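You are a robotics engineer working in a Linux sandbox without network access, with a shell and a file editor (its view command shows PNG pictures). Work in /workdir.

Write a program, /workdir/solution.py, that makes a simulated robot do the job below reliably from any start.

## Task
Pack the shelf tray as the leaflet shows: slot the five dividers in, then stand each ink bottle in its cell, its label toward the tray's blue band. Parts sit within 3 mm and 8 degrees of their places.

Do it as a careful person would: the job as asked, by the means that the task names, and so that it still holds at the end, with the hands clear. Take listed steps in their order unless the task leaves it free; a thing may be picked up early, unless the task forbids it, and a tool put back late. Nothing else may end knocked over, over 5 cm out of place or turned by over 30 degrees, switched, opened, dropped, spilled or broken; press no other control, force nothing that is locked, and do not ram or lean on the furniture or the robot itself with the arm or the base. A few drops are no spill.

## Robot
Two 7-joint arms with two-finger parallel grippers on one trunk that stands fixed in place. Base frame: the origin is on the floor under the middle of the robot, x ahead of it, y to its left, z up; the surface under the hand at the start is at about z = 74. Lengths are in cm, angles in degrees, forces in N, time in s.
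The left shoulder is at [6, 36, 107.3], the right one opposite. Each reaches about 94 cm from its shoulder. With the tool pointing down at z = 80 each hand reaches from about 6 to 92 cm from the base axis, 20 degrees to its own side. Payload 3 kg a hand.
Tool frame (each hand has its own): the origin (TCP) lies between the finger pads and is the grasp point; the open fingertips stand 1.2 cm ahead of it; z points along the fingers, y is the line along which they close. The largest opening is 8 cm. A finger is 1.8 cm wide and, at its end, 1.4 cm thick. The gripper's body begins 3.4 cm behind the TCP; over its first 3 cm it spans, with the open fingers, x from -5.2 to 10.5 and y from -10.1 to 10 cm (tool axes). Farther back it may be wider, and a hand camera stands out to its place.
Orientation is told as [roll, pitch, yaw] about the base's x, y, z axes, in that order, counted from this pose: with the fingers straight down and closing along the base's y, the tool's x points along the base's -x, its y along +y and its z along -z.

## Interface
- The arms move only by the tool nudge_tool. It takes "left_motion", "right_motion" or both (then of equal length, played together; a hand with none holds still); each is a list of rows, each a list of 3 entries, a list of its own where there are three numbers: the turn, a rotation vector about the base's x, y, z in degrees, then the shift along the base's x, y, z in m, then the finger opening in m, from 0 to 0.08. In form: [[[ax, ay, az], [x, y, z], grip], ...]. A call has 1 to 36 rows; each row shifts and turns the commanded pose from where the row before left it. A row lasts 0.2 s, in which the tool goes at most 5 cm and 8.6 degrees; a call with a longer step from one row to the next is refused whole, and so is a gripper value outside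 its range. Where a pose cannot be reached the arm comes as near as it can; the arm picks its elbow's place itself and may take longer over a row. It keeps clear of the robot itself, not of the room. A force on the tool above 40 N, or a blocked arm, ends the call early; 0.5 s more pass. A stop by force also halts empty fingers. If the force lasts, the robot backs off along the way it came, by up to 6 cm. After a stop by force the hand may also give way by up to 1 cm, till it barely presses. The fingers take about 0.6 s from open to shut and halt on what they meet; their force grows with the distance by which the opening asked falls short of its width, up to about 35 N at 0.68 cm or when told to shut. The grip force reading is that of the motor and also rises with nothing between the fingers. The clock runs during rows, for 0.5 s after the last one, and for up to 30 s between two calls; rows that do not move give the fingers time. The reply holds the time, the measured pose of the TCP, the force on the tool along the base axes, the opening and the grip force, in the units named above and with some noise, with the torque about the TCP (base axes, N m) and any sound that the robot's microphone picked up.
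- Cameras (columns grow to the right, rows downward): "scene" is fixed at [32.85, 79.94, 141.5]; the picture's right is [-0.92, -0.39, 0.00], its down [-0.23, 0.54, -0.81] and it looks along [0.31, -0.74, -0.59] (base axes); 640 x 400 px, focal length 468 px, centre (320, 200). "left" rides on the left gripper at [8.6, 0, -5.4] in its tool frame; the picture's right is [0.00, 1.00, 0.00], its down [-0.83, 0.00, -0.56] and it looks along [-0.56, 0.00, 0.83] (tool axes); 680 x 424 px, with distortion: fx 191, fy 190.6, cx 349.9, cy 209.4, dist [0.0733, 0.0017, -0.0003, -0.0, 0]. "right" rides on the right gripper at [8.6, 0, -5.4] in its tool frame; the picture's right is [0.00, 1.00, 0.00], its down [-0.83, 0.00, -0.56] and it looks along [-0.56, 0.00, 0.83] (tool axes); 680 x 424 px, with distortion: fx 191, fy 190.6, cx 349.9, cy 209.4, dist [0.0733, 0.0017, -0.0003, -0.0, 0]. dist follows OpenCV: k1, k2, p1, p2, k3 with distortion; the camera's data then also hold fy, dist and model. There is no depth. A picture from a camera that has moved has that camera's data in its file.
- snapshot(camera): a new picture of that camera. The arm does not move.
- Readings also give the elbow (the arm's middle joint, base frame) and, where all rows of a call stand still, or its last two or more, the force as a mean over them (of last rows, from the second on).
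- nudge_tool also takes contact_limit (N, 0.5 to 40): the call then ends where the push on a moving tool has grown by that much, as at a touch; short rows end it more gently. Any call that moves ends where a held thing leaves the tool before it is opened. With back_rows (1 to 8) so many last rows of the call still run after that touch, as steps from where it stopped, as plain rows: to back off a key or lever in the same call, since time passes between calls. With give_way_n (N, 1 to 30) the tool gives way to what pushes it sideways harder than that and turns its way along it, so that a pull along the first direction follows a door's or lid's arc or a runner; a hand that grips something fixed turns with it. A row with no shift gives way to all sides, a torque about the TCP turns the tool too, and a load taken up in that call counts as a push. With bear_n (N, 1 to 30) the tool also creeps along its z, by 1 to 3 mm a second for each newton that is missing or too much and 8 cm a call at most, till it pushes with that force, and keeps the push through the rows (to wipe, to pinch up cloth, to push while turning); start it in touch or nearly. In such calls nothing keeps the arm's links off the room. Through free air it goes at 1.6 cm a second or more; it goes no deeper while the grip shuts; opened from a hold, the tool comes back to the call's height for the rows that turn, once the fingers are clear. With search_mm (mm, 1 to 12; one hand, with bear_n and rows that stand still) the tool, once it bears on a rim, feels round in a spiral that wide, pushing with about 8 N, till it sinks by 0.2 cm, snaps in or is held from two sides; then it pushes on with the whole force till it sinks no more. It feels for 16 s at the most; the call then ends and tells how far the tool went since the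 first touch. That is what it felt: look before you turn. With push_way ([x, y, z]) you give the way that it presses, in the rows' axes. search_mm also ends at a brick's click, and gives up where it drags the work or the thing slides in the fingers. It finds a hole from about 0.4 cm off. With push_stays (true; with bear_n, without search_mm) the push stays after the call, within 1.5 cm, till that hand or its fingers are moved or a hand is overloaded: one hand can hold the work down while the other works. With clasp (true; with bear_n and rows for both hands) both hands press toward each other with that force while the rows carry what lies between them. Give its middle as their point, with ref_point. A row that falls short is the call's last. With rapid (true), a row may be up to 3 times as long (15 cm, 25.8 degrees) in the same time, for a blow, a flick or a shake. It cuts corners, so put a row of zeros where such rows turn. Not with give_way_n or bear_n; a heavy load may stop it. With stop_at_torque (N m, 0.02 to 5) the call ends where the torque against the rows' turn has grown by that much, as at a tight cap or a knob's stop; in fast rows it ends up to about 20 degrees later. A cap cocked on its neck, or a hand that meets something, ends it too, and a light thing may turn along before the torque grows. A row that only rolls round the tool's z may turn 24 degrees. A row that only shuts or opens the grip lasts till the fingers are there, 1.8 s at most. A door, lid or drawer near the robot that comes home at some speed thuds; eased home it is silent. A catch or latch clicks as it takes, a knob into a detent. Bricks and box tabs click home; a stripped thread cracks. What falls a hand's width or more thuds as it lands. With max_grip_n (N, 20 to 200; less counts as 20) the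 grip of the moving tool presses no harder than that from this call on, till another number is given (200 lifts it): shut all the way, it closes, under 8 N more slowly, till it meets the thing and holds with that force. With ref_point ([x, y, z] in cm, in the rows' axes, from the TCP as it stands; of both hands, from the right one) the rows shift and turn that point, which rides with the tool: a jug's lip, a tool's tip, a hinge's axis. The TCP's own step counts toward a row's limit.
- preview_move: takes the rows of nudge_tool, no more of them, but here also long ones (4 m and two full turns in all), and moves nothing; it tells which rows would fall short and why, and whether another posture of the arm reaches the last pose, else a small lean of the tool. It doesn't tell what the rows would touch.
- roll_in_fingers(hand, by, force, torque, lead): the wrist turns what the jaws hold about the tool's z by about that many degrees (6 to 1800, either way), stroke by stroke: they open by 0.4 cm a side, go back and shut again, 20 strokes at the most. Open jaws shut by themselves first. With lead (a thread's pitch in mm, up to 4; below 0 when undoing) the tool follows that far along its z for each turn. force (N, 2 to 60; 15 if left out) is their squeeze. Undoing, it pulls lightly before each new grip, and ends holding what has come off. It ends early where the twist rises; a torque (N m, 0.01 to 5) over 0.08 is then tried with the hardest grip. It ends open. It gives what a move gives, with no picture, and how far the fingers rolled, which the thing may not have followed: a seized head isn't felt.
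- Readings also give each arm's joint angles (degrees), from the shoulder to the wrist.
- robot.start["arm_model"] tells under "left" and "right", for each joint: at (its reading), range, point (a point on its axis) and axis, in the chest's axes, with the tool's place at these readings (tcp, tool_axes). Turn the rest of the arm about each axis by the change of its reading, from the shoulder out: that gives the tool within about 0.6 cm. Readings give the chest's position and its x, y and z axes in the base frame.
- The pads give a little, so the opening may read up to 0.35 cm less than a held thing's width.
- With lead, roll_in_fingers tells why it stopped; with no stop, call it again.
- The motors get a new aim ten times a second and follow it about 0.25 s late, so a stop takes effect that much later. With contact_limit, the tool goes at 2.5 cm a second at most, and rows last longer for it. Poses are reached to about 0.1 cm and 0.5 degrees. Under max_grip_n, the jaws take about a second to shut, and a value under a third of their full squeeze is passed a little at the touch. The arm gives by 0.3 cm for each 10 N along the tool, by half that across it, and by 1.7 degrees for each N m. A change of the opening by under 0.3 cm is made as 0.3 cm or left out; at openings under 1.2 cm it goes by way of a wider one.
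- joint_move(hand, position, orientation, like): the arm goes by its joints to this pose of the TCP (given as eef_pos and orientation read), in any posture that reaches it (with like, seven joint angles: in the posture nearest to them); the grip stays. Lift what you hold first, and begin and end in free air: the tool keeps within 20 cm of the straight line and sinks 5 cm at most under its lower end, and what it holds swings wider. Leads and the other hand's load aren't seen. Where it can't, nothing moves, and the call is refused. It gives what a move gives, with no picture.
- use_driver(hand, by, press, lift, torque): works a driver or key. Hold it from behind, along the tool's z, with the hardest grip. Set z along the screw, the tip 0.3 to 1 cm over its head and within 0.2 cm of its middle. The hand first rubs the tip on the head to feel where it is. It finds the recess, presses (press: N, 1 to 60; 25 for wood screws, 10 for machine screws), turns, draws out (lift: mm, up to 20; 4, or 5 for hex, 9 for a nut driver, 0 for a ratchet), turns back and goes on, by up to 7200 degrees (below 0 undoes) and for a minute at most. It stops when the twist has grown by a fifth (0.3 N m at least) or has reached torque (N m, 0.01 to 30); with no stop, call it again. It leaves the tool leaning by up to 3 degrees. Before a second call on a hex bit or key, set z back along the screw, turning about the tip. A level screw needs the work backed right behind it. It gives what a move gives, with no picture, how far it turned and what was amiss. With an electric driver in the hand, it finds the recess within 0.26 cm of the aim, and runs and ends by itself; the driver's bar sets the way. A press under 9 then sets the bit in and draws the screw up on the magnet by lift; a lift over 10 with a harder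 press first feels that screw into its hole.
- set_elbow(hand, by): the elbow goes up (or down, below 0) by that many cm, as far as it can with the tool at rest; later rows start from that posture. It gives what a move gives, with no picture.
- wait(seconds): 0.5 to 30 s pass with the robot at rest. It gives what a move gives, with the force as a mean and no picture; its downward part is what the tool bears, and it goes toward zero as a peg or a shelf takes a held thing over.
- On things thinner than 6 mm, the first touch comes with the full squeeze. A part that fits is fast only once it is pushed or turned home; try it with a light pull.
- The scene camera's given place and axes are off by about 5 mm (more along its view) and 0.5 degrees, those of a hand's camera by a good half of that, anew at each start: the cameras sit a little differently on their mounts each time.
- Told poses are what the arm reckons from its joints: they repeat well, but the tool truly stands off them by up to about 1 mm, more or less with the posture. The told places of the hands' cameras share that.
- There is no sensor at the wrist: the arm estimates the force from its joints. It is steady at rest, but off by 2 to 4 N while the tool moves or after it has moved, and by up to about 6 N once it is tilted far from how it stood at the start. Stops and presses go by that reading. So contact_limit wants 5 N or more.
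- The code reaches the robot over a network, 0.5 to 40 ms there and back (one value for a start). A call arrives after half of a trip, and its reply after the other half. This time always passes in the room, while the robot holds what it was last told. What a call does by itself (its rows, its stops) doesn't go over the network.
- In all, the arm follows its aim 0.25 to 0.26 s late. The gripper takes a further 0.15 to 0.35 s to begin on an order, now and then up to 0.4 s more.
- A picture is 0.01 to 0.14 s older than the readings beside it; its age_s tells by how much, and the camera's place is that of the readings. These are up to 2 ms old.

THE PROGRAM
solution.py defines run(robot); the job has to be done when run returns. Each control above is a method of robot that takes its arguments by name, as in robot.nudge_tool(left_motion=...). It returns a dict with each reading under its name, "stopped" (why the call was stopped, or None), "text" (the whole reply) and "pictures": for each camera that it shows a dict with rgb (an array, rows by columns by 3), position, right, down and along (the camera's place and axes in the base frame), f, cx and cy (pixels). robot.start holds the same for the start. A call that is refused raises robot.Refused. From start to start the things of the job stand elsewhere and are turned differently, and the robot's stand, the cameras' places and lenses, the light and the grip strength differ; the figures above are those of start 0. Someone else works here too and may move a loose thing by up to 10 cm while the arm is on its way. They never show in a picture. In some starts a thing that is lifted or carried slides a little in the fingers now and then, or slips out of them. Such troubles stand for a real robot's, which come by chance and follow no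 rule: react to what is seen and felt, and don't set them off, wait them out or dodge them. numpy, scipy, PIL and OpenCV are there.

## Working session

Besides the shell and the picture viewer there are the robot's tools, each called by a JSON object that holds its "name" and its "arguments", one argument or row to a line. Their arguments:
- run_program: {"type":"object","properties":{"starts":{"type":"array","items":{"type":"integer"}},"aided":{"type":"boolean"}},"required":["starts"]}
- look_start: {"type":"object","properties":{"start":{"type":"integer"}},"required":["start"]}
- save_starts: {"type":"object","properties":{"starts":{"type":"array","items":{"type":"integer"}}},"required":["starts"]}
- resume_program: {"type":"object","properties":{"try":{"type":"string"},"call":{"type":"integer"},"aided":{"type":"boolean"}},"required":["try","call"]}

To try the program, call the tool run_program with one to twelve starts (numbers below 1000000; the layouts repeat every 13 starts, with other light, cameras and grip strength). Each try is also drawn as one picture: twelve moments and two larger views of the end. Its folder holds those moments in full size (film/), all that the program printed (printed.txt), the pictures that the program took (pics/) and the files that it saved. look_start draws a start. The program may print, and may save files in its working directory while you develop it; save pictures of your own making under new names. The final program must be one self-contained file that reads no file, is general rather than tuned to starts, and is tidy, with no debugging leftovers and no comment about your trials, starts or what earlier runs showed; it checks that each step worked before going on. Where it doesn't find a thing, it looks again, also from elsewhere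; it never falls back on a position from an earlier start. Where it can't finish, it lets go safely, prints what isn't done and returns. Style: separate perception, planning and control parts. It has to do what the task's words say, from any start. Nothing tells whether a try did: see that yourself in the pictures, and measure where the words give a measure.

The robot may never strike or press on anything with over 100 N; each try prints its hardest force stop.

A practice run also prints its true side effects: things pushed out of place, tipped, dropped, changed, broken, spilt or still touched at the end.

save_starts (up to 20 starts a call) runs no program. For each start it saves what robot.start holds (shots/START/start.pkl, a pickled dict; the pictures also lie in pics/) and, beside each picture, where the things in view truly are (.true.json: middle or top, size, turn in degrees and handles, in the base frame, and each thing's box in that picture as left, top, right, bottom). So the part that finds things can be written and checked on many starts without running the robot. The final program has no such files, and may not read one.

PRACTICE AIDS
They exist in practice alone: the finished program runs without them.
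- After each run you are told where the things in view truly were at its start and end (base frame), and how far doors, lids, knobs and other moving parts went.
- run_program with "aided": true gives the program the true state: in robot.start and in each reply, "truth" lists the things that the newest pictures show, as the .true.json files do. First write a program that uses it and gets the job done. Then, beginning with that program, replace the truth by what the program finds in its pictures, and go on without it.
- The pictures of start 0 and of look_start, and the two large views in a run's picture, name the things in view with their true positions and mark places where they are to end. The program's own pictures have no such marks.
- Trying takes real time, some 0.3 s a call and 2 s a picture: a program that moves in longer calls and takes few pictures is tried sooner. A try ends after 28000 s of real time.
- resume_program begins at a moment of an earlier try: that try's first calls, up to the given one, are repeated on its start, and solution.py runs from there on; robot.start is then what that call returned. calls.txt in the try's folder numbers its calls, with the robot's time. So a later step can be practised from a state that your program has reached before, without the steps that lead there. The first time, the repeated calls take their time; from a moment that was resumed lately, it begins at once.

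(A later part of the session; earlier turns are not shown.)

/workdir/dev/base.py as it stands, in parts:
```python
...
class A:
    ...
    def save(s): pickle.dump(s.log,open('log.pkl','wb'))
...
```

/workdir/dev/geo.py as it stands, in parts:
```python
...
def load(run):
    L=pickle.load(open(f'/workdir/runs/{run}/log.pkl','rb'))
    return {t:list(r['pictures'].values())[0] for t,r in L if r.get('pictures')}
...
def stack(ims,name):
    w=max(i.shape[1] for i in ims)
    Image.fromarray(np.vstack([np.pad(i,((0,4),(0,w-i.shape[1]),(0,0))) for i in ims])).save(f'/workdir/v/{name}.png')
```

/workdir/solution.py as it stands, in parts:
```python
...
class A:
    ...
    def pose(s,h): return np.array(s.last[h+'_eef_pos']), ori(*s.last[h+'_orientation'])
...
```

```bash
mkdir -p /workdir/src; cd /workdir/src; cat > 0_head.py <<'E'
"""Packs the shelf tray: five dividers into their slots, then ten ink bottles into their cells.

Lengths are in cm and angles in degrees; frames are 4 x 4 matrices in the robot's base frame.
The file has four parts: perception, planning, control, and the job that ties them together.
"""
from dataclasses import dataclass, field

import cv2
import numpy as np
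from scipy import ndimage
from scipy.spatial.transform import Rotation

# ======================================================================================
# The parts and the robot
# ======================================================================================

TABLE_Z = 74.0

# Tray frame: origin under the middle of the tray, x along it, the blue band on the -y wall.
TRAY_HALF = np.array([12.65, 5.15])
TRAY_HEIGHT = 4.0
CARD = 0.3
SLOTS_X = (-7.5, -2.5, 2.5, 7.5)
COLUMNS_X = (-10.0, -5.0, 0.0, 5.0, 10.0)
ROWS_Y = (2.5, -2.5)                # the leaflet fills the back row first
COLOURS = ("red", "orange", "green", "blue", "purple")

# Divider frame: origin in the middle of the foot, x along the card.
DIVIDER_HEIGHT = 3.6
LONG_HALF, SHORT_HALF = 13.2, 5.7
EAR_LENGTH, EAR_HEIGHT = 1.0, 1.8

# Bottle frame: origin in the middle of the foot, the label on the -y face.
BOTTLE_HALF = 2.2
SHOULDER_HEIGHT = 5.8
BOTTLE_HEIGHT = 7.8
CAP_RADIUS = 1.4

HANDS = ("left", "right")
SHOULDER = {"left": np.array([6.0, 36.0, 107.3]), "right": np.array([6.0, -36.0, 107.3])}
TWIST_RANGE = {"left": (-209.0, 119.0), "right": (-119.0, 209.0)}
WRIST_BEHIND, WRIST_ASIDE = 20.7, 8.8
FULL_REACH = 70.8
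TOOL_DOWN = np.diag([-1.0, 1.0, -1.0])


# ======================================================================================
# Geometry
# ======================================================================================

def wrap(angle, period=360.0):
    return (angle + period / 2) % period - period / 2


def turn(rotvec):
    return Rotation.from_rotvec(rotvec, degrees=True).as_matrix()


def turn_of(matrix):
    return Rotation.from_matrix(matrix[:3, :3]).as_rotvec(degrees=True)


def rigid(position, rotation):
    out = np.eye(4)
    out[:3, :3], out[:3, 3] = rotation, position
    return out


def frame(x=0.0, y=0.0, z=0.0, yaw=0.0):
    c, s = np.cos(np.radians(yaw)), np.sin(np.radians(yaw))
    return np.array([[c, -s, 0, x], [s, c, 0, y], [0, 0, 1, z], [0, 0, 0, 1.0]])


def tool_frame(position, yaw, tilt=0.0):
    """The tool pointing down, heading at yaw, its fingers leaning ahead by tilt."""
    return rigid(position, frame(yaw=yaw)[:3, :3] @ turn([0, -tilt, 0]) @ TOOL_DOWN)


def inverse(pose):
    return rigid(-pose[:3, 3] @ pose[:3, :3], pose[:3, :3].T)


def apply(pose, points):
    return np.asarray(points, float) @ pose[:3, :3].T + pose[:3, 3]


def raised(pose, height):
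    return frame(z=height) @ pose


def yaw_of(pose):
    """Heading taken from the y axis, which a lean of the tool leaves level."""
    return np.degrees(np.arctan2(-pose[0, 1], pose[1, 1]))


def gap(a, b):
    """Distance and angle between two frames."""
    return np.linalg.norm(a[:3, 3] - b[:3, 3]), np.linalg.norm(turn_of(inverse(a) @ b))


def grid(*axes):
    return np.stack(np.meshgrid(*axes, indexing="ij"), -1).reshape(-1, len(axes))


def span(low, high, step):
    return np.linspace(low, high, max(2, int(np.ceil((high - low) / step)) + 1))

E
cat > ../dev/aided1.py <<'E'

def box_points(low, high, step):
    pts = grid(*(span(a, b, step) for a, b in zip(low, high)))
    return pts[(np.isclose(pts, low) | np.isclose(pts, high)).any(1)]

def hand_points(opening):
    parts=[box_points((-5.2,-10.1,-10),(3.3,10.1,-3.4),1.6)]
    cam=box_points((-2.1,-2.1,-2.5),(2.1,2.1,0),1.4)
    parts.append(cam@np.array([[0,1,0],[-.827,0,-.562],[-.562,0,.827]])+[8.6,0,-5.4])
    parts.append(box_points((-5,-5,-27),(5,5,-10),5))
    for s in (-1,1):
        f=np.vstack([box_points((-.9,0,-1),(.9,1.4,1.2),1.0),box_points((-1,.6,-3.4),(1,2.6,-2.2),1.2)])
        parts.append((f+[0,opening/2,0])*[1,s,1])
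    return np.vstack(parts)

def clearance(points, solids):
    best=np.inf
    for T,hx,hy,r,top in solids:
        q=apply(inverse(T),points)
        d=np.hypot(np.maximum(np.abs(q[:,0])-hx,0),np.maximum(np.abs(q[:,1])-hy,0))-r
        best=min(best,np.maximum(d,q[:,2]-top).min())
    return best

def posture(hand,pose):
    z=pose[:3,2]; d=SHOULDER[hand]-(pose[:3,3]-WRIST_BEHIND*z); a=d@z; rad=d-a*z
    reach=np.hypot(np.linalg.norm(rad)-WRIST_ASIDE,a)
    tw=np.degrees(np.arctan2(rad@pose[:3,1],rad@pose[:3,0]))
    lo,hi=TWIST_RANGE[hand]; mid=(lo+hi)/2
    return reach, mid+wrap(tw-mid)
def feasible(hand,pose,m=0):
    r,t=posture(hand,pose); lo,hi=TWIST_RANGE[hand]
    return r<FULL_REACH-m and lo+12<t<hi-12
def wound(hand,pose):
    d=pose[:2,3]-SHOULDER[hand][:2]; g=np.degrees(np.arctan2(d[1],d[0]))+posture(hand,pose)[1]
    return g+wrap(yaw_of(pose)-g)
def glide(hand,a,b,step=4.5,rot=8.0):
    ya,yb=wound(hand,a),wound(hand,b)
    ra,rb=frame(yaw=-ya)[:3,:3]@a[:3,:3],frame(yaw=-yb)[:3,:3]@b[:3,:3]
    rv=turn_of(rb@ra.T)
    need=max(np.linalg.norm(b[:3,3]-a[:3,3])/step,np.hypot(yb-ya,np.linalg.norm(rv))/rot)
    if need<1e-3: return [b]
    n=int(np.ceil(need))+1
    w=np.ones(n); w[0]=w[-1]=.5; s=np.cumsum(w)/w.sum()
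    return [rigid(a[:3,3]+t*(b[:3,3]-a[:3,3]),frame(yaw=ya+t*(yb-ya))[:3,:3]@turn(t*rv)@ra) for t in s]

import pickle,time
LOG=[]
class Arm:
    def __init__(s,robot,hand):
        s.robot=robot; s.hand=hand; s.read(robot.start); s.aim=s.pose.copy(); s.grip=8.0
    def read(s,r):
        s.rep=r
        s.pose=rigid(r[s.hand+'_eef_pos'],Rotation.from_euler('xyz',r[s.hand+'_orientation'],degrees=True).as_matrix()@TOOL_DOWN)
        s.opening=r[s.hand+'_opening']; s.force=np.array(r[s.hand+'_wrist_force'])
    def follow(s,poses,tag='',**kw):
        for k in range(0,len(poses),36):
            rows=[]
            for P in poses[k:k+36]:
                rows.append([turn_of(P[:3,:3]@s.aim[:3,:3].T).tolist(),((P[:3,3]-s.aim[:3,3])/100).tolist(),s.grip/100]); s.aim=P
            r=s.robot.nudge_tool(**{s.hand+'_motion':rows},**kw); s.read(r)
            d,a=gap(s.aim,s.pose)
            print(f"{r['clock']:6.1f} {s.hand[0]} {tag:10s} n{len(rows)} p{np.round(s.pose[:3,3],2)} err{np.round(s.pose[:3,3]-s.aim[:3,3],2)} a{a:.1f} F{s.force} o{s.opening} q{r[s.hand+' angles' if 0 else s.hand+'_joint angles']} post{np.round(posture(s.hand,s.pose),1)} {r['stopped'] or ''}", [v for k_,v in r.items() if 'sound' in k_ or 'hear' in k_] or '')
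            LOG.append(dict(kind='move',tag=tag,hand=s.hand,rep=r))
            if r['stopped'] or d>.25 or a>1.0: s.aim=s.pose.copy()
            else: s.aim=rigid(s.aim[:3,3]+.25*(s.pose[:3,3]-s.aim[:3,3]),turn(.25*turn_of(s.pose[:3,:3]@s.aim[:3,:3].T))@s.aim[:3,:3])
            if r['stopped']:
                print(r['text'].split('clock')[0]); return r['stopped']
    def go(s,*targets,tag='',step=4.5,still=0,**kw):
        poses=[];a=s.aim
        for b in targets: poses+=glide(s.hand,a,b,step); a=b
        return s.follow(poses+[a]*still,tag,**kw)
    def travel(s,b,z,tag=''):
        a=s.aim; z=max(z,0)
        t=[]
        if a[2,3]<z-.5: t.append(raised(a,z-a[2,3]))
        if b[2,3]<z-.5: t.append(raised(b,z-b[2,3]))
        return s.go(*t,b,tag=tag,still=1)
    def fingers(s,g,tag=''):
        s.grip=g; return s.follow([s.aim],tag)
    def snap(s,tag,**info):
        r=s.robot.snapshot(camera=s.hand); p=dict(r['pictures'][s.hand])
        p['png']=cv2.imencode('.png',p.pop('rgb'))[1]
        LOG.append(dict(kind='snap',tag=tag,hand=s.hand,pic=p,truth=r.get('truth'),pose=s.pose.copy(),opening=s.opening,**info))
        return r['truth']

class Job:
    def __init__(s,robot):
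        s.robot=robot; s.arms={h:Arm(robot,h) for h in HANDS}; s.things=[]; s.upd(robot.start['truth'])
    def upd(s,truth):
        for t in truth:
            T=frame(t['centre'][0],t['centre'][1],t['foot_top_z'][0],t['yaw'])
            same=[o for o in s.things if o['name']==t['name']]
            cap={'short divider':4}.get(t['name'],2 if 'bottle' in t['name'] else 1)
            o=min(same,key=lambda o:gap(o['T'],T)[0],default=None)
            if o is None or (gap(o['T'],T)[0]>3 and len(same)<cap): s.things.append(dict(name=t['name'],T=T,tilt=t['tilt'],done=False)); continue
            if gap(o['T'],T)[0]>.4 and not o.get('held'): print('MOVED',t,np.round(o['T'][:3,3],1))
            o['T']=T; o['tilt']=t['tilt']
    def get(s,n): return [o for o in s.things if o['name']==n]
    def solids(s,skip):
        out=[]
        for o in s.things:
            if o is skip: continue
            if 'bottle' in o['name']: out+=[(o['T'],1.9,1.9,.3,5.8),(o['T'],0,0,1.4,7.8)]
            if 'tray' in o['name']: out+=[(o['T'],12.65,5.15,0,4)]
        out.append((frame(108,0,74),14,24,0,20))
        return out
    def park(s,h):
        sg=1 if h=='left' else -1
        s.arms[h].travel(tool_frame([42,46*sg,102],0),94,'park')
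    def survey(s):
        L,R=s.arms['left'],s.arms['right']
        for h in HANDS: s.upd(s.arms[h].snap('start'))
        s.park('left')
        for p,y,t in [([44,-28,100],0,-8),([62,-48,98],50,0),([76,-28,100],10,-5),([62,4,98],-50,0)]:
            R.travel(tool_frame(p,y,t),96,'survey'); s.upd(R.snap('survey'))
        s.calib('right'); s.park('right')
        for p,y,t in [([46,20,100],-15,-8),([70,36,96],0,0),([72,12,100],-50,0)]:
            L.travel(tool_frame(p,y,t),96,'survey'); s.upd(L.snap('survey'))
        s.calib('left')
    def calib(s,h):
        A=s.arms[h]; c=s.get('shelf tray')[0]['T'][:3,3]
        d=c[:2]-SHOULDER[h][:2]; hd=np.degrees(np.arctan2(d[1],d[0]))
        for dy,z in [(-85,89),(0,88),(85,89)]:
            P=tool_frame([c[0],c[1],z],hd+dy)
            while not feasible(h,P,1): P[:2,3]-=d/np.linalg.norm(d)
            A.travel(P,88,'calib'); s.upd(A.snap('calib'))
    def divider(s,o,local,offs):
        A=s.arms['left']; tray=s.get('shelf tray')[0]; best=None
        for flip in (0,180):
          for gy in (0,180):
            for off in offs:
                G=tool_frame([off,0,3.6],gy); a=o['T']@G; b=tray['T']@local@frame(yaw=flip)@G
                if not(feasible('left',a) and feasible('left',b)): continue
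                sol=[x for x in s.solids(o) if x[1]!=12.65]
                c=min(clearance(apply(P,hand_points(2.4)),sol) for P in (a,b))
                cost=abs(posture('left',a)[1])/100+abs(posture('left',b)[1])/100+max(0,1.5-c)*3+max(0,posture('left',b)[0]-66)*.3+abs(off)*.05
                if best is None or cost<best[0]: best=(cost,flip,gy,off,c)
        print('divider',best)
        if best is None: return
        _,flip,gy,off,c=best; G=tool_frame([off,0,3.6],gy)
        A.grip=3.0; A.travel(raised(o['T']@G,8),87,'hover'); s.upd(A.snap('div_hover',G=G,name=o['name']))
        A.go(o['T']@G,tag='down',step=3,still=1)
        A.fingers(0,'shut'); s.upd(A.snap('div_shut',G=G,name=o['name']))
        o['held']=True; G=inverse(o['T'])@A.pose; G=tool_frame([G[0,3],0,G[2,3]],gy)
        B=tray['T']@local@frame(yaw=flip)
        if A.go(raised(A.aim,4),tag='lift',step=2): return s.lost(A)
        if A.travel(raised(B@G,5),87,'carry'): return s.lost(A)
        o['T']=A.pose@inverse(G); s.upd(A.snap('div_over',G=G,name=o['name'])); print('inhand',np.round((inverse(A.pose@inverse(G))@o['T'])[:3,3],2),o['tilt'])
        B=tray['T']@local@frame(yaw=flip)
        A.go(raised(B@G,4.2),tag='align',still=1)
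        A.go(B@G,tag='insert',step=.5,contact_limit=8)
        A.fingers(2.0,'open'); o['T']=B
        A.go(raised(A.aim,8),tag='up',step=3,still=1); s.upd(A.snap('div_done')); o['held']=False
        print('RESULT',o['name'],np.round((inverse(B)@o['T'])[:3,3],2),round(wrap(yaw_of(o['T'])-yaw_of(B)),1),o['tilt'],'tray',tray['T'][:2,3],yaw_of(tray['T'])); o['done']=True
    def lost(s,A):
        print('LOST'); s.upd(A.snap('lost')); A.robot.wait(seconds=1); t=A.snap('lost'); print(t); s.upd(t); raise StopIteration
    def plan(s,o,B,hands=HANDS):
        best=None; sol=s.solids(o)
        for h in hands:
          for tilt in (0,10,-10,20,-20,30,-30,40,-40):
            for gy in range(0,360,15):
                G=tool_frame([0,0,7.25+abs(tilt)*.005],gy,tilt); a=o['T']@G; b=B@G
                if not(feasible(h,a) and feasible(h,b)): continue
                cost=abs(tilt)*.08+sum(abs(posture(h,P)[1])/150+max(0,posture(h,P)[0]-66)*.2 for P in (a,b))+(h!=s.cur)*.5+(gy%90!=0)*.3
                if best is not None and cost>best[0]: continue
                c=min(clearance(apply(P,hand_points(g)),sol) for P,g in ((a,5),(b,3.4)))
                if c<.3: continue
                cost+=max(0,1-c)*2
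                if best is None or cost<best[0]: best=(cost,h,tilt,gy,c,G)
        return best
    def bottle(s,o,local):
        tray=s.get('shelf tray')[0]
        best=s.plan(o,tray['T']@local)
        if best is None:
            spots=[frame(x,y,74,0) for x in range(48,72,3) for y in range(-36,24,3)]
            sol=s.solids(o); spots.sort(key=lambda T:-min(9,clearance(T[:3,3][None]+[0,0,1],sol))+.05*np.linalg.norm(T[:2,3]-[58,-10]))
            for yaw in (0,90,180,270):
                S=spots[0]@frame(yaw=yaw_of(o['T'])+yaw); b=s.plan(o,S)
                if b and s.plan(dict(T=S),tray['T']@local): break
            else: print('NO PLAN'); return
            print('stage'); s.carry(o,b,lambda:S); best=s.plan(o,tray['T']@local)
        s.carry(o,best,lambda:tray['T']@local); o['done']=True
    def carry(s,o,best,target):
        _,h,tilt,gy,c,G=best; print('bottle',o['name'],best[:5])
        if h!=s.cur: s.park(s.cur); s.cur=h
        A=s.arms[h]; info=dict(G=G,name=o['name'])
        A.grip=5.0; A.travel(raised(o['T']@G,8),88,'hover'); s.upd(A.snap('bot_hover',**info))
        A.go(raised(o['T']@G,4),o['T']@G,tag='down',step=3,still=1)
        A.fingers(0,'shut'); s.upd(A.snap('bot_shut',**info))
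        o['held']=True; G=inverse(o['T'])@A.pose; info['G']=G
        if A.travel(raised(target()@G,9),91,'carry'): return s.lost(A)
        o['T']=A.pose@inverse(G); s.upd(A.snap('bot_over',**info)); print('inhand',np.round((inverse(A.pose@inverse(G))@o['T'])[:3,3],2),o['tilt'],round(wrap(yaw_of(o['T'])-yaw_of(A.pose@inverse(G))),1))
        B=target()
        A.go(raised(B@G,8.5),raised(B@G,4.8),tag='align',step=2,still=1)
        o['T']=A.pose@inverse(G); s.upd(A.snap('bot_low',**info))
        A.go(raised(B@G,.05),tag='insert',step=.5,contact_limit=8)
        A.fingers(3.6,'open'); o['T']=B
        A.go(raised(A.aim,9),tag='up',step=3,still=1); s.upd(A.snap('bot_done')); o['held']=False
        tray=s.get('shelf tray')[0]
        print('RESULT',o['name'],np.round((inverse(B)@o['T'])[:3,3],2),round(wrap(yaw_of(o['T'])-yaw_of(B)),1),o['tilt'],'tray',tray['T'][:2,3],yaw_of(tray['T']))
    def run(s):
        s.survey(); s.cur='left'
        s.divider(s.get('long divider')[0],frame(z=.3),(0,-5,5))
        for o,x in zip(s.get('short divider'),SLOTS_X): s.divider(o,frame(x,0,.3,90),(-1.8,1.8))
        for y in ROWS_Y:
            for c,x in zip(COLOURS,COLUMNS_X):
                o=min((o for o in s.get(c+' ink bottle') if not o['done']),key=lambda o:o['T'][0,3])
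                s.bottle(o,frame(x,y,.3))
        s.calib(s.cur); s.park(s.cur)

def run(robot):
    np.set_printoptions(suppress=True,linewidth=200)
    try: Job(robot).run()
    except StopIteration: pass
    finally: pickle.dump(LOG,open('log.pkl','wb'))
    print('.'*10+'\n'+' '*3000)
E
cat 0_head.py ../dev/aided1.py > ../solution.py
```

```text
(no output)
```

{"name": "run_program", "arguments": {
  "starts": [0],
  "aided": true
}}

```text
start 0: the program ran to its end; ended at 214 s after 157 calls; force stops 0; side effects: none; picture: runs/005_start0/film.png
truly, at the start (base frame, cm): shelf tray middle [59.3, 4.1, 76.0], turned -83.0 degrees; long divider middle [78.9, 36.9, 76.6], turned -72.0 degrees; short divider middle [67.6, 41.2, 76.6], turned 18.0 degrees; short divider middle [69.2, 35.9, 76.6], turned 18.0 degrees; short divider middle [70.9, 30.7, 76.6], turned 18.0 degrees; short divider middle [72.6, 25.4, 76.6], turned 18.0 degrees; red ink bottle middle [75.2, -21.6, 77.9], turned -103.0 degrees; red ink bottle middle [62.4, -16.4, 77.9], turned -10.0 degrees; orange ink bottle middle [75.8, 9.6, 77.9], turned 108.0 degrees; orange ink bottle middle [60.9, -24.7, 77.9], turned -79.0 degrees; green ink bottle middle [73.2, -13.3, 77.9], turned -37.0 degrees; green ink bottle middle [57.0, -38.9, 77.9], turned -81.0 degrees; blue ink bottle middle [83.8, -25.7, 77.9], turned -29.0 degrees; blue ink bottle middle [40.6, -25.6, 77.9], turned 84.0 degrees; purple ink bottle middle [70.5, -29.4, 77.9], turned -99.0 degrees; purple ink bottle middle [43.2, -0.4, 77.9], turned -149.0 degrees
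truly, at the end (base frame, cm): shelf tray middle [59.4, 4.1, 76.0], turned -83.0 degrees; long divider middle [59.5, 4.1, 76.2], turned -83.0 degrees; short divider middle [58.6, 11.6, 76.2], turned 7.0 degrees; short divider middle [59.2, 6.6, 76.2], turned 7.0 degrees; short divider middle [59.8, 1.6, 76.2], turned 7.0 degrees; short divider middle [47.6, -4.9, 75.8], turned -173.0 degrees; red ink bottle middle [75.2, -21.6, 77.9], turned -103.0 degrees; red ink bottle middle [60.7, 14.4, 78.3], turned -83.0 degrees; orange ink bottle middle [75.8, 9.6, 77.9], turned 108.0 degrees; orange ink bottle middle [55.8, -18.2, 77.9], turned -57.0 degrees; green ink bottle middle [73.2, -13.3, 77.9], turned -37.0 degrees; green ink bottle middle [62.0, 4.4, 78.3], turned -83.0 degrees; blue ink bottle middle [83.8, -25.7, 77.9], turned -29.0 degrees; blue ink bottle middle [62.6, -0.5, 78.3], turned -83.0 degrees; purple ink bottle middle [70.5, -29.4, 77.9], turned -99.0 degrees; purple ink bottle middle [46.8, -1.4, 76.2], turned -82.0 degrees
```

```bash
cd /workdir; cut -c1-230 runs/005_start0/printed.txt | grep -v -E ' (survey|calib|park|hover|down) ' | sed 's/np.float64//g; s/ q\[.*post/ post/' | head -150
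```

```text
divider ((1.2480683810562607), 0, 0, 0, (3.6325884676729006))
  47.1 l shut       n1 p[78.96 36.9  78.43] err[0.04 0.   0.03] a0.2 F[-0.3  0.3 -0.5] o0.24 post[ 64.6 -72.6]  
  48.2 l lift       n3 p[78.93 36.89 82.46] err[ 0.   -0.01  0.05] a0.2 F[ 0.7  0.2 -1.3] o0.24 post[ 64.2 -72.5]  
  52.0 l carry      n16 p[59.34  4.07 82.97] err[ 0.04 -0.01  0.04] a0.3 F[-0.4 -0.6  0.3] o0.24 post[ 53.5 -52.4]  
inhand [-0.02 -0.03 -0.04] 1
  53.1 l align      n3 p[59.34  4.05 82.15] err[ 0.04 -0.03  0.02] a0.3 F[ 1.5  1.  -1. ] o0.24 post[ 53.6 -52.4]  
  55.8 l insert     n10 p[59.37  4.07 78.49] err[ 0.07 -0.01  0.56] a0.3 F[-1.2 -0.3  0.1] o0.2 post[ 54.  -51.8] stopped in row 10 (left hand): the force on the tool changed by as mu

  56.9 l open       n1 p[59.36  4.07 78.48] err[-0.01  0.   -0.01] a0.0 F[-1.2 -0.2 -0.5] o2.0 post[ 54.  -51.8]  
  58.4 l up         n5 p[59.33  4.07 86.47] err[-0.04  0.   -0.02] a0.0 F[-0.3  0.8 -0.5] o2.0 post[ 53.4 -51.8]  
RESULT long divider [0.01 0.1  0.1 ] 0.0 0 tray [59.4  4.1] -83.0
divider ((0.5295893962396482), 0, 0, 1.8, (7.423166145406363))
  65.4 l shut       n1 p[69.34 41.61 78.41] err[ 0.02 -0.04  0.01] a0.4 F[-0.6  0.1  0.3] o0.24 post[55.5 13.1]  
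  66.5 l lift       n3 p[69.35 41.63 82.43] err[ 0.02 -0.01  0.03] a0.3 F[-0.7  0.1 -1.8] o0.24 post[55.  13.1]  
  69.8 l carry      n14 p[60.31 11.79 82.87] err[ 0.03  0.03 -0.04] a0.4 F[-0.6  1.1 -1.6] o0.24 post[50.7 30.7]  
inhand [-0.02  0.02 -0.05] 0
  71.0 l align      n3 p[60.29 11.79 82.15] err[0.01 0.03 0.04] a0.3 F[-1.3  0.4  0.7] o0.24 post[50.7 31.2]  
  73.5 l insert     n10 p[60.39 11.76 78.03] err[ 0.11 -0.    0.12] a0.1 F[-0.4  0.3  0.8] o0.24 post[51.5 31.1]  
  74.6 l open       n1 p[60.28 11.72 77.92] err[-0.03 -0.04 -0.02] a0.1 F[0.  0.7 0.1] o2.04 post[51.4 31.1]  
  76.1 l up         n5 p[60.31 11.8  85.92] err[ 0.01  0.05 -0.02] a0.1 F[-1.9 -0.4  0.5] o2.04 post[50.7 31. ]  
RESULT short divider [ 0.11 -0.06  0.1 ] 0.0 0 tray [59.4  4.1] -83.0
divider ((0.616126061609711), 0, 0, 1.8, (5.084281389454328))
  81.8 l shut       n1 p[71.02 36.47 78.34] err[ 0.01  0.   -0.04] a0.3 F[ 0.6 -1.1 -1.5] o0.24 post[56.8 17.8]  
  82.9 l lift       n3 p[70.95 36.46 82.41] err[-0.06 -0.01  0.04] a0.3 F[-0.8  0.4 -1.4] o0.24 post[56.3 17.9]  
  86.2 l carry      n14 p[60.94  6.82 82.75] err[ 0.05  0.02 -0.09] a0.2 F[-1.9 -1.   0.2] o0.24 post[53.5 34.9]  
inhand [-0.04  0.02 -0.01] 0
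  87.4 l align      n3 p[60.93  6.82 82.06] err[0.04 0.02 0.02] a0.2 F[-1.4  0.1 -0.5] o0.24 post[53.6 34.9]  
  89.9 l insert     n10 p[60.9   6.83 77.9 ] err[0.01 0.03 0.06] a0.2 F[-1.1 -0.7  3.3] o0.24 post[54.  34.9]  
  91.0 l open       n1 p[60.9   6.81 77.8 ] err[ 0.    0.   -0.06] a0.2 F[ 0.2 -0.5  0.9] o2.04 post[54.1 35.1]  
  92.5 l up         n5 p[60.89  6.83 85.8 ] err[-0.01  0.02 -0.04] a0.1 F[-0.9  1.2 -2.4] o2.04 post[53.4 35.1]  
RESULT short divider [0.01 0.02 0.1 ] 0.0 0 tray [59.4  4.1] -83.0
divider ((0.6968499654489314), 0, 0, 1.8, (4.3872999999999935))
  98.3 l shut       n1 p[72.74 31.23 78.43] err[ 0.02 -0.01  0.03] a0.2 F[-0.2 -1.4  1. ] o0.24 post[58.7 22. ]  
  99.5 l lift       n3 p[72.68 31.28 82.36] err[-0.05  0.04 -0.05] a0.1 F[ 0.8 -0.5 -1. ] o0.24 post[58.2 21.9]  
 102.8 l carry      n14 p[61.54  1.88 82.9 ] err[-0.06  0.03 -0.03] a0.3 F[-1.8 -0.3  0.2] o0.24 post[56.5 38.9]  
inhand [ 0.07  0.06 -0.07] 0
 103.9 l align      n3 p[61.57  1.87 82.12] err[-0.03  0.02 -0.01] a0.2 F[ 0.   0.4 -0.4] o0.24 post[56.6 38.4]  
 106.4 l insert     n10 p[61.65  1.84 78.03] err[ 0.05 -0.01  0.1 ] a0.2 F[-0.1 -0.1  1.1] o0.24 post[57.1 38.3]  
 107.5 l open       n1 p[61.64  1.84 77.92] err[ 0.02 -0.01 -0.04] a0.1 F[-1.3 -0.6 -0.8] o2.04 post[57.2 38.4]  
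 109.0 l up         n5 p[61.58  1.8  85.96] err[-0.04 -0.05  0.01] a0.1 F[-1.3 -0.1 -1.6] o2.04 post[56.5 38.5]  
RESULT short divider [0.1  0.07 0.1 ] 0.0 0 tray [59.4  4.1] -83.0
divider ((0.7717408311059779), 0, 0, 1.8, (1.4999999999999973))
 114.9 l shut       n1 p[74.28 25.99 78.4 ] err[-0.02 -0.05  0.  ] a0.1 F[-0.3 -0.1 -0.1] o0.24 post[60.8 26.4]  
 116.0 l lift       n3 p[74.33 26.07 82.36] err[ 0.03  0.04 -0.04] a0.1 F[-1.6 -1.2 -1. ] o0.24 post[60.4 26.4]  
 119.5 l carry      n15 p[62.04 -3.11 82.86] err[-0.01  0.02 -0.04] a0.1 F[-0.9  0.3 -0.1] o0.24 post[59.6 41.9]  
inhand [0.09 0.02 0.04] 0
 120.7 l align      n3 p[62.06 -3.11 82.1 ] err[ 0.01  0.02 -0.  ] a0.1 F[-1.9  0.  -0.6] o0.24 post[59.7 41.9]  
 123.2 l insert     n10 p[62.09 -3.14 77.97] err[ 0.04 -0.01  0.07] a0.1 F[ 0.4 -0.1  2.3] o0.24 post[60.2 41.9]  
 124.3 l open       n1 p[62.06 -3.1  77.89] err[-0.    0.03 -0.03] a0.1 F[-0.6  1.4  0.3] o2.04 post[60.1 41.9]  
 125.8 l up         n5 p[62.03 -3.14 85.88] err[-0.03 -0.02 -0.03] a0.3 F[-1.1  0.3 -1.1] o2.04 post[59.6 42. ]  
RESULT short divider [0.09 0.03 0.1 ] 0.0 0 tray [59.4  4.1] -83.0
bottle red ink bottle ((1.1074163770604397), 'left', 0, 0, (1.785590338424362))
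 130.9 l shut       n1 p[ 62.38 -16.39  81.23] err[-0.01  0.   -0.01] a0.1 F[-0.8  0.5  0. ] o2.72 post[68.4 33. ]  
 134.6 l carry      n16 p[60.66 14.38 90.51] err[-0.01  0.03 -0.02] a0.2 F[ 1.2  0.  -2.3] o2.72 post[ 50.1 -61.1]  
inhand [-0.02  0.05  0.02] 0 -0.2
 136.4 l align      n6 p[60.77 14.3  86.37] err[ 0.1  -0.05  0.04] a0.2 F[ 0.6  0.9 -3. ] o2.72 post[ 50.1 -61. ]  
 139.4 l insert     n11 p[60.7  14.36 81.64] err[0.03 0.01 0.06] a0.3 F[-0.3 -0.1  0.3] o2.72 post[ 50.2 -61. ] stopped in row 11 (left hand): the force on the tool changed by as much a

 140.8 l open       n1 p[60.7  14.36 81.64] err[0. 0. 0.] a0.0 F[-0.5  0.1  0.6] o3.64 post[ 50.2 -61. ]  
 142.3 l up         n5 p[60.66 14.37 90.62] err[-0.04  0.01 -0.02] a0.0 F[-0.2  0.  -0.1] o3.64 post[ 50.1 -61. ]  
RESULT red ink bottle [-0.06  0.05  0.1 ] 0.0 0 tray [59.4  4.1] -83.0
bottle orange ink bottle ((1.479933866081913), 'right', 0, 180, (1.9647952154789252))
MOVED {'name': 'orange ink bottle', 'centre': [57.2, -19.9, 77.9], 'size': [4.4, 4.4, 7.8], 'yaw': -53.0, 'tilt': 0, 'foot_top_z': [74.0, 81.8]} [ 60.9 -24.7  74. ]
 153.0 r shut       n1 p[ 57.17 -19.86  81.27] err[-0.02  0.03  0.02] a0.2 F[2.3 0.5 1.1] o0.0 post[ 45.2 109.6]  
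MOVED {'name': 'orange ink bottle', 'centre': [55.8, -18.2, 77.9], 'size': [4.4, 4.4, 7.8], 'yaw': -57.0, 'tilt': 0, 'foot_top_z': [74.0, 81.8]} [ 57.2 -19.9  74. ]
 156.1 r carry      n13 p[61.78  7.34 90.6 ] err[0.   0.07 0.03] a0.2 F[1.1 0.4 0.9] o0.0 post[62.  63.2]  
inhand [26.7  -8.81 -9.41] 0 26.0
 157.9 r align      n6 p[61.81  7.34 86.38] err[0.03 0.07 0.01] a0.2 F[ 0.1 -0.4  0.9] o0.0 post[61.9 63.2]  
 160.6 r insert     n11 p[61.82  7.3  81.63] err[0.04 0.03 0.01] a0.1 F[ 0.8 -0.3  0.1] o0.0 post[62.1 63.3]  
 161.9 r open       n1 p[61.84  7.26 81.61] err[ 0.05 -0.02 -0.01] a0.2 F[0.9 0.6 0.6] o3.6 post[62.  63.4]  
 163.4 r up         n5 p[61.82  7.21 90.63] err[ 0.02 -0.07  0.01] a0.2 F[1.8 0.3 0.5] o3.6 post[61.9 63.4]  
RESULT orange ink bottle [26.7  -8.79 -0.3 ] 26.0 0 tray [59.4  4.1] -83.0
bottle green ink bottle ((0.27415377986098177), 'right', 0, 90, (2.3499999999999943))
 169.9 r shut       n1 p[ 57.05 -38.89  81.27] err[0.04 0.01 0.02] a0.2 F[0.9 0.8 1.3] o2.72 post[42.7 12.2]  
 173.7 r carry      n16 p[61.92  4.46 90.65] err[-0.01  0.05  0.08] a0.3 F[ 1.6  0.3 -0.3] o2.72 post[ 60.3 -29. ]  
inhand [0.07 0.09 0.02] 1 0.1
 175.4 r align      n6 p[61.92  4.34 86.4 ] err[-0.01 -0.07  0.03] a0.3 F[ 1.3 -0.4 -0.6] o2.72 post[ 60.1 -28.9]  
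 178.2 r insert     n11 p[61.9   4.34 81.63] err[-0.03 -0.07  0.01] a0.3 F[0.2 1.1 1.1] o2.72 post[ 60.3 -29. ]  
 179.6 r open       n1 p[61.93  4.36 81.59] err[ 0.01 -0.03 -0.03] a0.3 F[0.3 0.8 1.4] o3.64 post[ 60.6 -28.9]  
 181.1 r up         n5 p[61.98  4.4  90.6 ] err[ 0.05  0.01 -0.01] a0.1 F[0.1 0.  0.4] o3.64 post[ 60.5 -28.9]  
RESULT green ink bottle [0.02 0.12 0.1 ] 0.0 0 tray [59.4  4.1] -83.0
bottle blue ink bottle ((1.4841713598427353), 'right', 0, 195, (1.291862103012184))
 188.1 r shut       n1 p[ 40.56 -25.68  81.27] err[-0.03 -0.06  0.02] a0.3 F[0.7 0.5 0.4] o2.72 post[ 27.8 -97.5]  
 194.9 r carry      n31 p[62.61 -0.36 90.56] err[ 0.1   0.11 -0.01] a0.3 F[0.4 0.6 0.6] o2.72 post[58.3 80. ]  
inhand [0.13 0.09 0.01] 1 0.1
 196.6 r align      n6 p[62.62 -0.38 86.32] err[ 0.11  0.09 -0.05] a0.3 F[0.7 0.4 0. ] o2.72 post[58.1 80. ]  
 199.3 r insert     n11 p[62.6  -0.39 81.64] err[0.09 0.08 0.02] a0.3 F[-0.6 -0.7  0.7] o2.72 post[58.3 80. ]  
 200.9 r open       n1 p[62.61 -0.38 81.64] err[0.08 0.07 0.02] a0.2 F[0.  0.7 0.7] o3.6 post[58.3 80.1]  
 202.4 r up         n5 p[62.57 -0.43 90.63] err[0.02 0.   0.  ] a0.1 F[ 0.5 -0.3  0.4] o3.6 post[58.1 80.1]  
RESULT blue ink bottle [-0.04  0.12  0.1 ] 0.0 0 tray [59.4  4.1] -83.0
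bottle purple ink bottle ((0.5443218631280939), 'right', 0, 180, (1.944305803553447))
 209.3 r shut       n1 p[43.24 -0.44 81.21] err[ 0.03 -0.03 -0.03] a0.2 F[0.9 0.2 1.4] o2.72 post[ 43.1 -12.6]  
 212.3 r carry      n15 p[58.85 -4.44 90.65] err[-4.21  1.02  0.14] a14.0 F[ 0.6 -0.5  1. ] o0.0 post[52.9 52.3] stopped in row 12 (right hand): the held thing left the tool; the comman

LOST
MOVED {'name': 'short divider', 'centre': [47.6, -4.9, 75.8], 'size': [11.4, 0.3, 3.6], 'yaw': -173.0, 'tilt': 180, 'foot_top_z': [74.0, 77.6]} [60.4 -3.3 74.4]
[{'name': 'shelf tray', 'centre': [59.4, 4.1, 76.0], 'size': [25.3, 10.3, 4.0], 'yaw': -83.0, 'tilt': 0, 'foot_top_z': [74.0, 78.0]}, {'name': 'long divider', 'centre': [59.5, 4.1, 76.2], 'size': [26.4, 0.3, 3.6], 'yaw': -83.0, 't
..........
                                                                                                                                                                                                                                      
```

View /workdir/runs/005_start0/film.png

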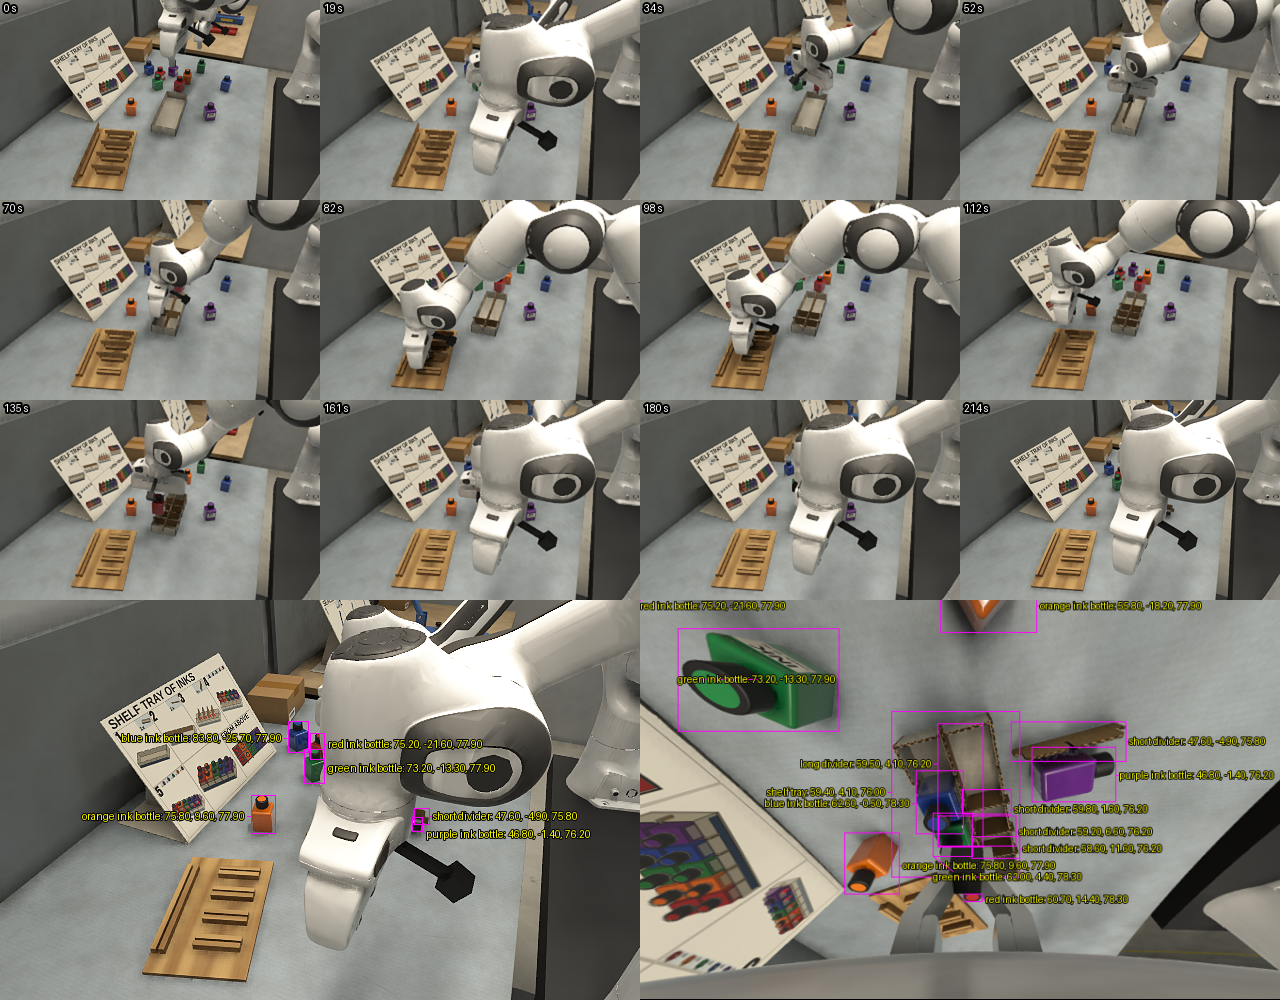

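```bash
cd /workdir/dev; cat > logs.py <<'E'
import pickle, cv2, numpy as np, glob
from PIL import Image
def load(run):
    d=glob.glob(f'/workdir/runs/{run}*')[0]
    L=pickle.load(open(d+'/log.pkl','rb'))
    return L
def rgb(e): return cv2.imdecode(e['pic']['png'],1)
def sheet(ims,name='a',cols=2,labels=None):
    ims=[np.ascontiguousarray(i) for i in ims]
    h=max(i.shape[0] for i in ims); w=max(i.shape[1] for i in ims)
    W=np.zeros((h*((len(ims)+cols-1)//cols),w*cols,3),np.uint8)
    for j,i in enumerate(ims):
        if labels: cv2.putText(i,str(labels[j]),(4,14),0,.5,(255,255,0),1)
        W[j//cols*h:j//cols*h+i.shape[0],j%cols*w:j%cols*w+i.shape[1]]=i
    Image.fromarray(W).save(f'/workdir/v/{name}.png')
E
python3 -c "
from logs import *
L=load('005')
for e in L:
    if e['kind']=='move' and e['rep']['stopped']: print(e['rep']['stopped'],'|',[k for k in e['rep'] if not k.startswith(('left','right','chest'))]); print([l for l in e['rep']['text'].split('\n') if not l.startswith(('left_','right_','chest'))])
S=[e for e in L if e['kind']=='snap']
pick=lambda t,i: [e for e in S if e['tag']==t][i]
es=[pick('div_hover',0),pick('div_over',0),pick('div_shut',2),pick('div_over',3),pick('bot_over',3),pick('bot_low',3)]
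sheet([rgb(e) for e in es],labels=[e['tag'] for e in es])
"
```

```text
stopped in row 10 (left hand): the force on the tool changed by as much as was asked; the commanded pose now lies on the row's line, as far along as the tool got | ['stopped', 'text', 'clock', 'stopped in row 10 (left hand)', 'truth', 'pictures']
['clock: 55.8', "left joints allow a turn about the tool's z of: [190.0, -200.0]", "stopped in row 10 (left hand): the force on the tool changed by as much as was asked; the commanded pose now lies on the row's line, as far along as the tool got"]
stopped in row 11 (left hand): the force on the tool changed by as much as was asked; the commanded pose now lies on the row's line, as far along as the tool got | ['stopped', 'text', 'clock', 'stopped in row 11 (left hand)', 'truth', 'pictures']
['clock: 139.4', "left joints allow a turn about the tool's z of: [180.0, -220.0]", "stopped in row 11 (left hand): the force on the tool changed by as much as was asked; the commanded pose now lies on the row's line, as far along as the tool got"]
stopped in row 12 (right hand): the held thing left the tool; the commanded pose is now the measured one | ['stopped', 'text', 'clock', 'stopped in row 12 (right hand)', 'truth', 'pictures']
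['clock: 212.3', "right joints allow a turn about the tool's z of: [200.0, -190.0]", 'stopped in row 12 (right hand): the held thing left the tool; the commanded pose is now the measured one']
```

View /workdir/v/a.png

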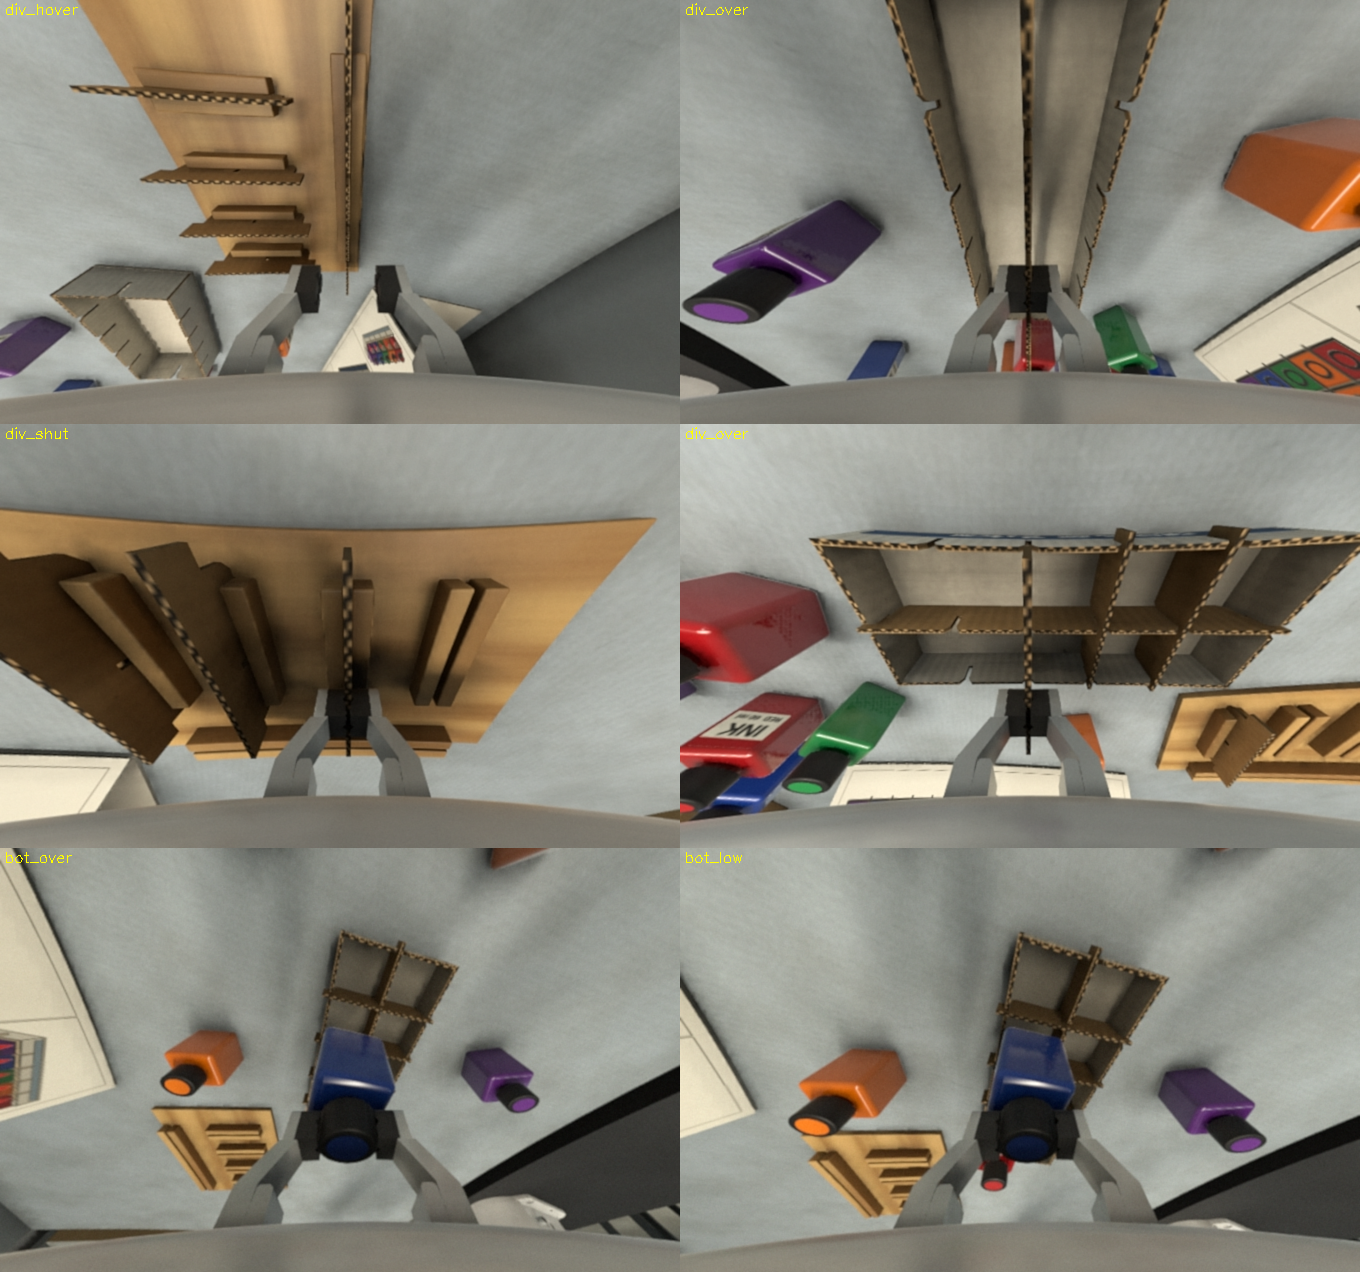

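```bash
cd /workdir/dev; python3 -c "
from logs import *
L=load('005')
for e in L:
    t=e['rep']['truth'] if e['kind']=='move' else e['truth']
    o=[x for x in t if 'orange' in x['name'] and x['centre'][1]<0]
    if e['kind']=='move' and 142<e['rep']['clock']<157: print(e['tag'],e['rep']['clock'],len(t),[(x['centre'],x['yaw']) for x in o])
    if e['kind']=='move' and 205<e['rep']['clock']: print(e['tag'],e['rep']['clock'],len(t),[(x['centre'],x['yaw'],x['tilt']) for x in t if 'purple' in x['name']])
    if e['tag']=='lost': print([(x['centre'],x['yaw'],x['tilt']) for x in t if 'purple' in x['name']])
"
python3 - <<'E'
s=open('aided1.py').read()
s=s.replace("""print(t); s.upd(t); raise StopIteration""","""s.upd(t); print('AFTER',[(x['name'],x['centre'],x['yaw'],x['tilt']) for x in t if x['tilt']>2])
        A.grip=5; A.go(raised(A.aim,6),tag='lostup',still=1); s.upd(A.snap('lost'))""")
s=s.replace("""s.upd(A.snap('bot_hover',**info))
""","""s.upd(A.snap('bot_hover',**info))
        for k in range(3):
            if gap(raised(o['T']@G,8),A.pose)[0]<.5: break
            A.go(raised(o['T']@G,8),tag='rehover',still=3); s.upd(A.snap('bot_hover',**info))
""")
s=s.replace("""        s.carry(o,best,lambda:tray['T']@local); o['done']=True""","""        if best is not None and o['tilt']<5: s.carry(o,best,lambda:tray['T']@local)
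        o['done']=True""")
s=s.replace("""        o['T']=A.pose@inverse(G); s.upd(A.snap('bot_low',**info))""","""        o['T']=A.pose@inverse(G); s.upd(A.snap('bot_low',**info)); print('inhand',np.round((inverse(A.pose@inverse(G))@o['T'])[:3,3],2),o['tilt'],round(wrap(yaw_of(o['T'])-yaw_of(A.pose@inverse(G))),1))""")
s=s.replace("""        o['T']=A.pose@inverse(G); s.upd(A.snap('bot_over',**info)); print('inhand',np.round((inverse(A.pose@inverse(G))@o['T'])[:3,3],2),o['tilt'],round(wrap(yaw_of(o['T'])-yaw_of(A.pose@inverse(G))),1))
""","")
s=s.replace("frame(z=.3)","frame(z=.4)").replace("frame(x,0,.3,90)","frame(x,0,.4,90)").replace("frame(x,y,.3)","frame(x,y,.4)")
open('aided1.py','w').write(s)
E
cd ../src; cat 0_head.py ../dev/aided1.py > ../solution.py
```

```text
up 142.3 16 [([60.9, -24.7, 77.9], -79.0)]
park 146.0 16 [([60.9, -24.7, 77.9], -79.0)]
hover 149.5 16 [([57.2, -19.9, 77.9], -53.0)]
down 151.9 16 [([56.0, -18.4, 77.9], -54.0)]
shut 153.0 16 [([55.8, -18.2, 77.9], -57.0)]
carry 156.1 16 [([55.8, -18.2, 77.9], -57.0)]
hover 205.7 16 [([70.5, -29.4, 77.9], -99.0, 0), ([43.2, -0.4, 77.9], -149.0, 0)]
down 207.7 16 [([70.5, -29.4, 77.9], -99.0, 0), ([43.2, -0.4, 77.9], -149.0, 0)]
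shut 209.3 16 [([70.5, -29.4, 77.9], -99.0, 0), ([43.2, -0.5, 77.9], -149.0, 1)]
carry 212.3 16 [([70.5, -29.4, 77.9], -99.0, 0), ([46.8, -1.4, 76.2], -82.0, 90)]
[([70.5, -29.4, 77.9], -99.0, 0), ([46.8, -1.4, 76.2], -82.0, 90)]
[([70.5, -29.4, 77.9], -99.0, 0), ([46.8, -1.4, 76.2], -82.0, 90)]
```

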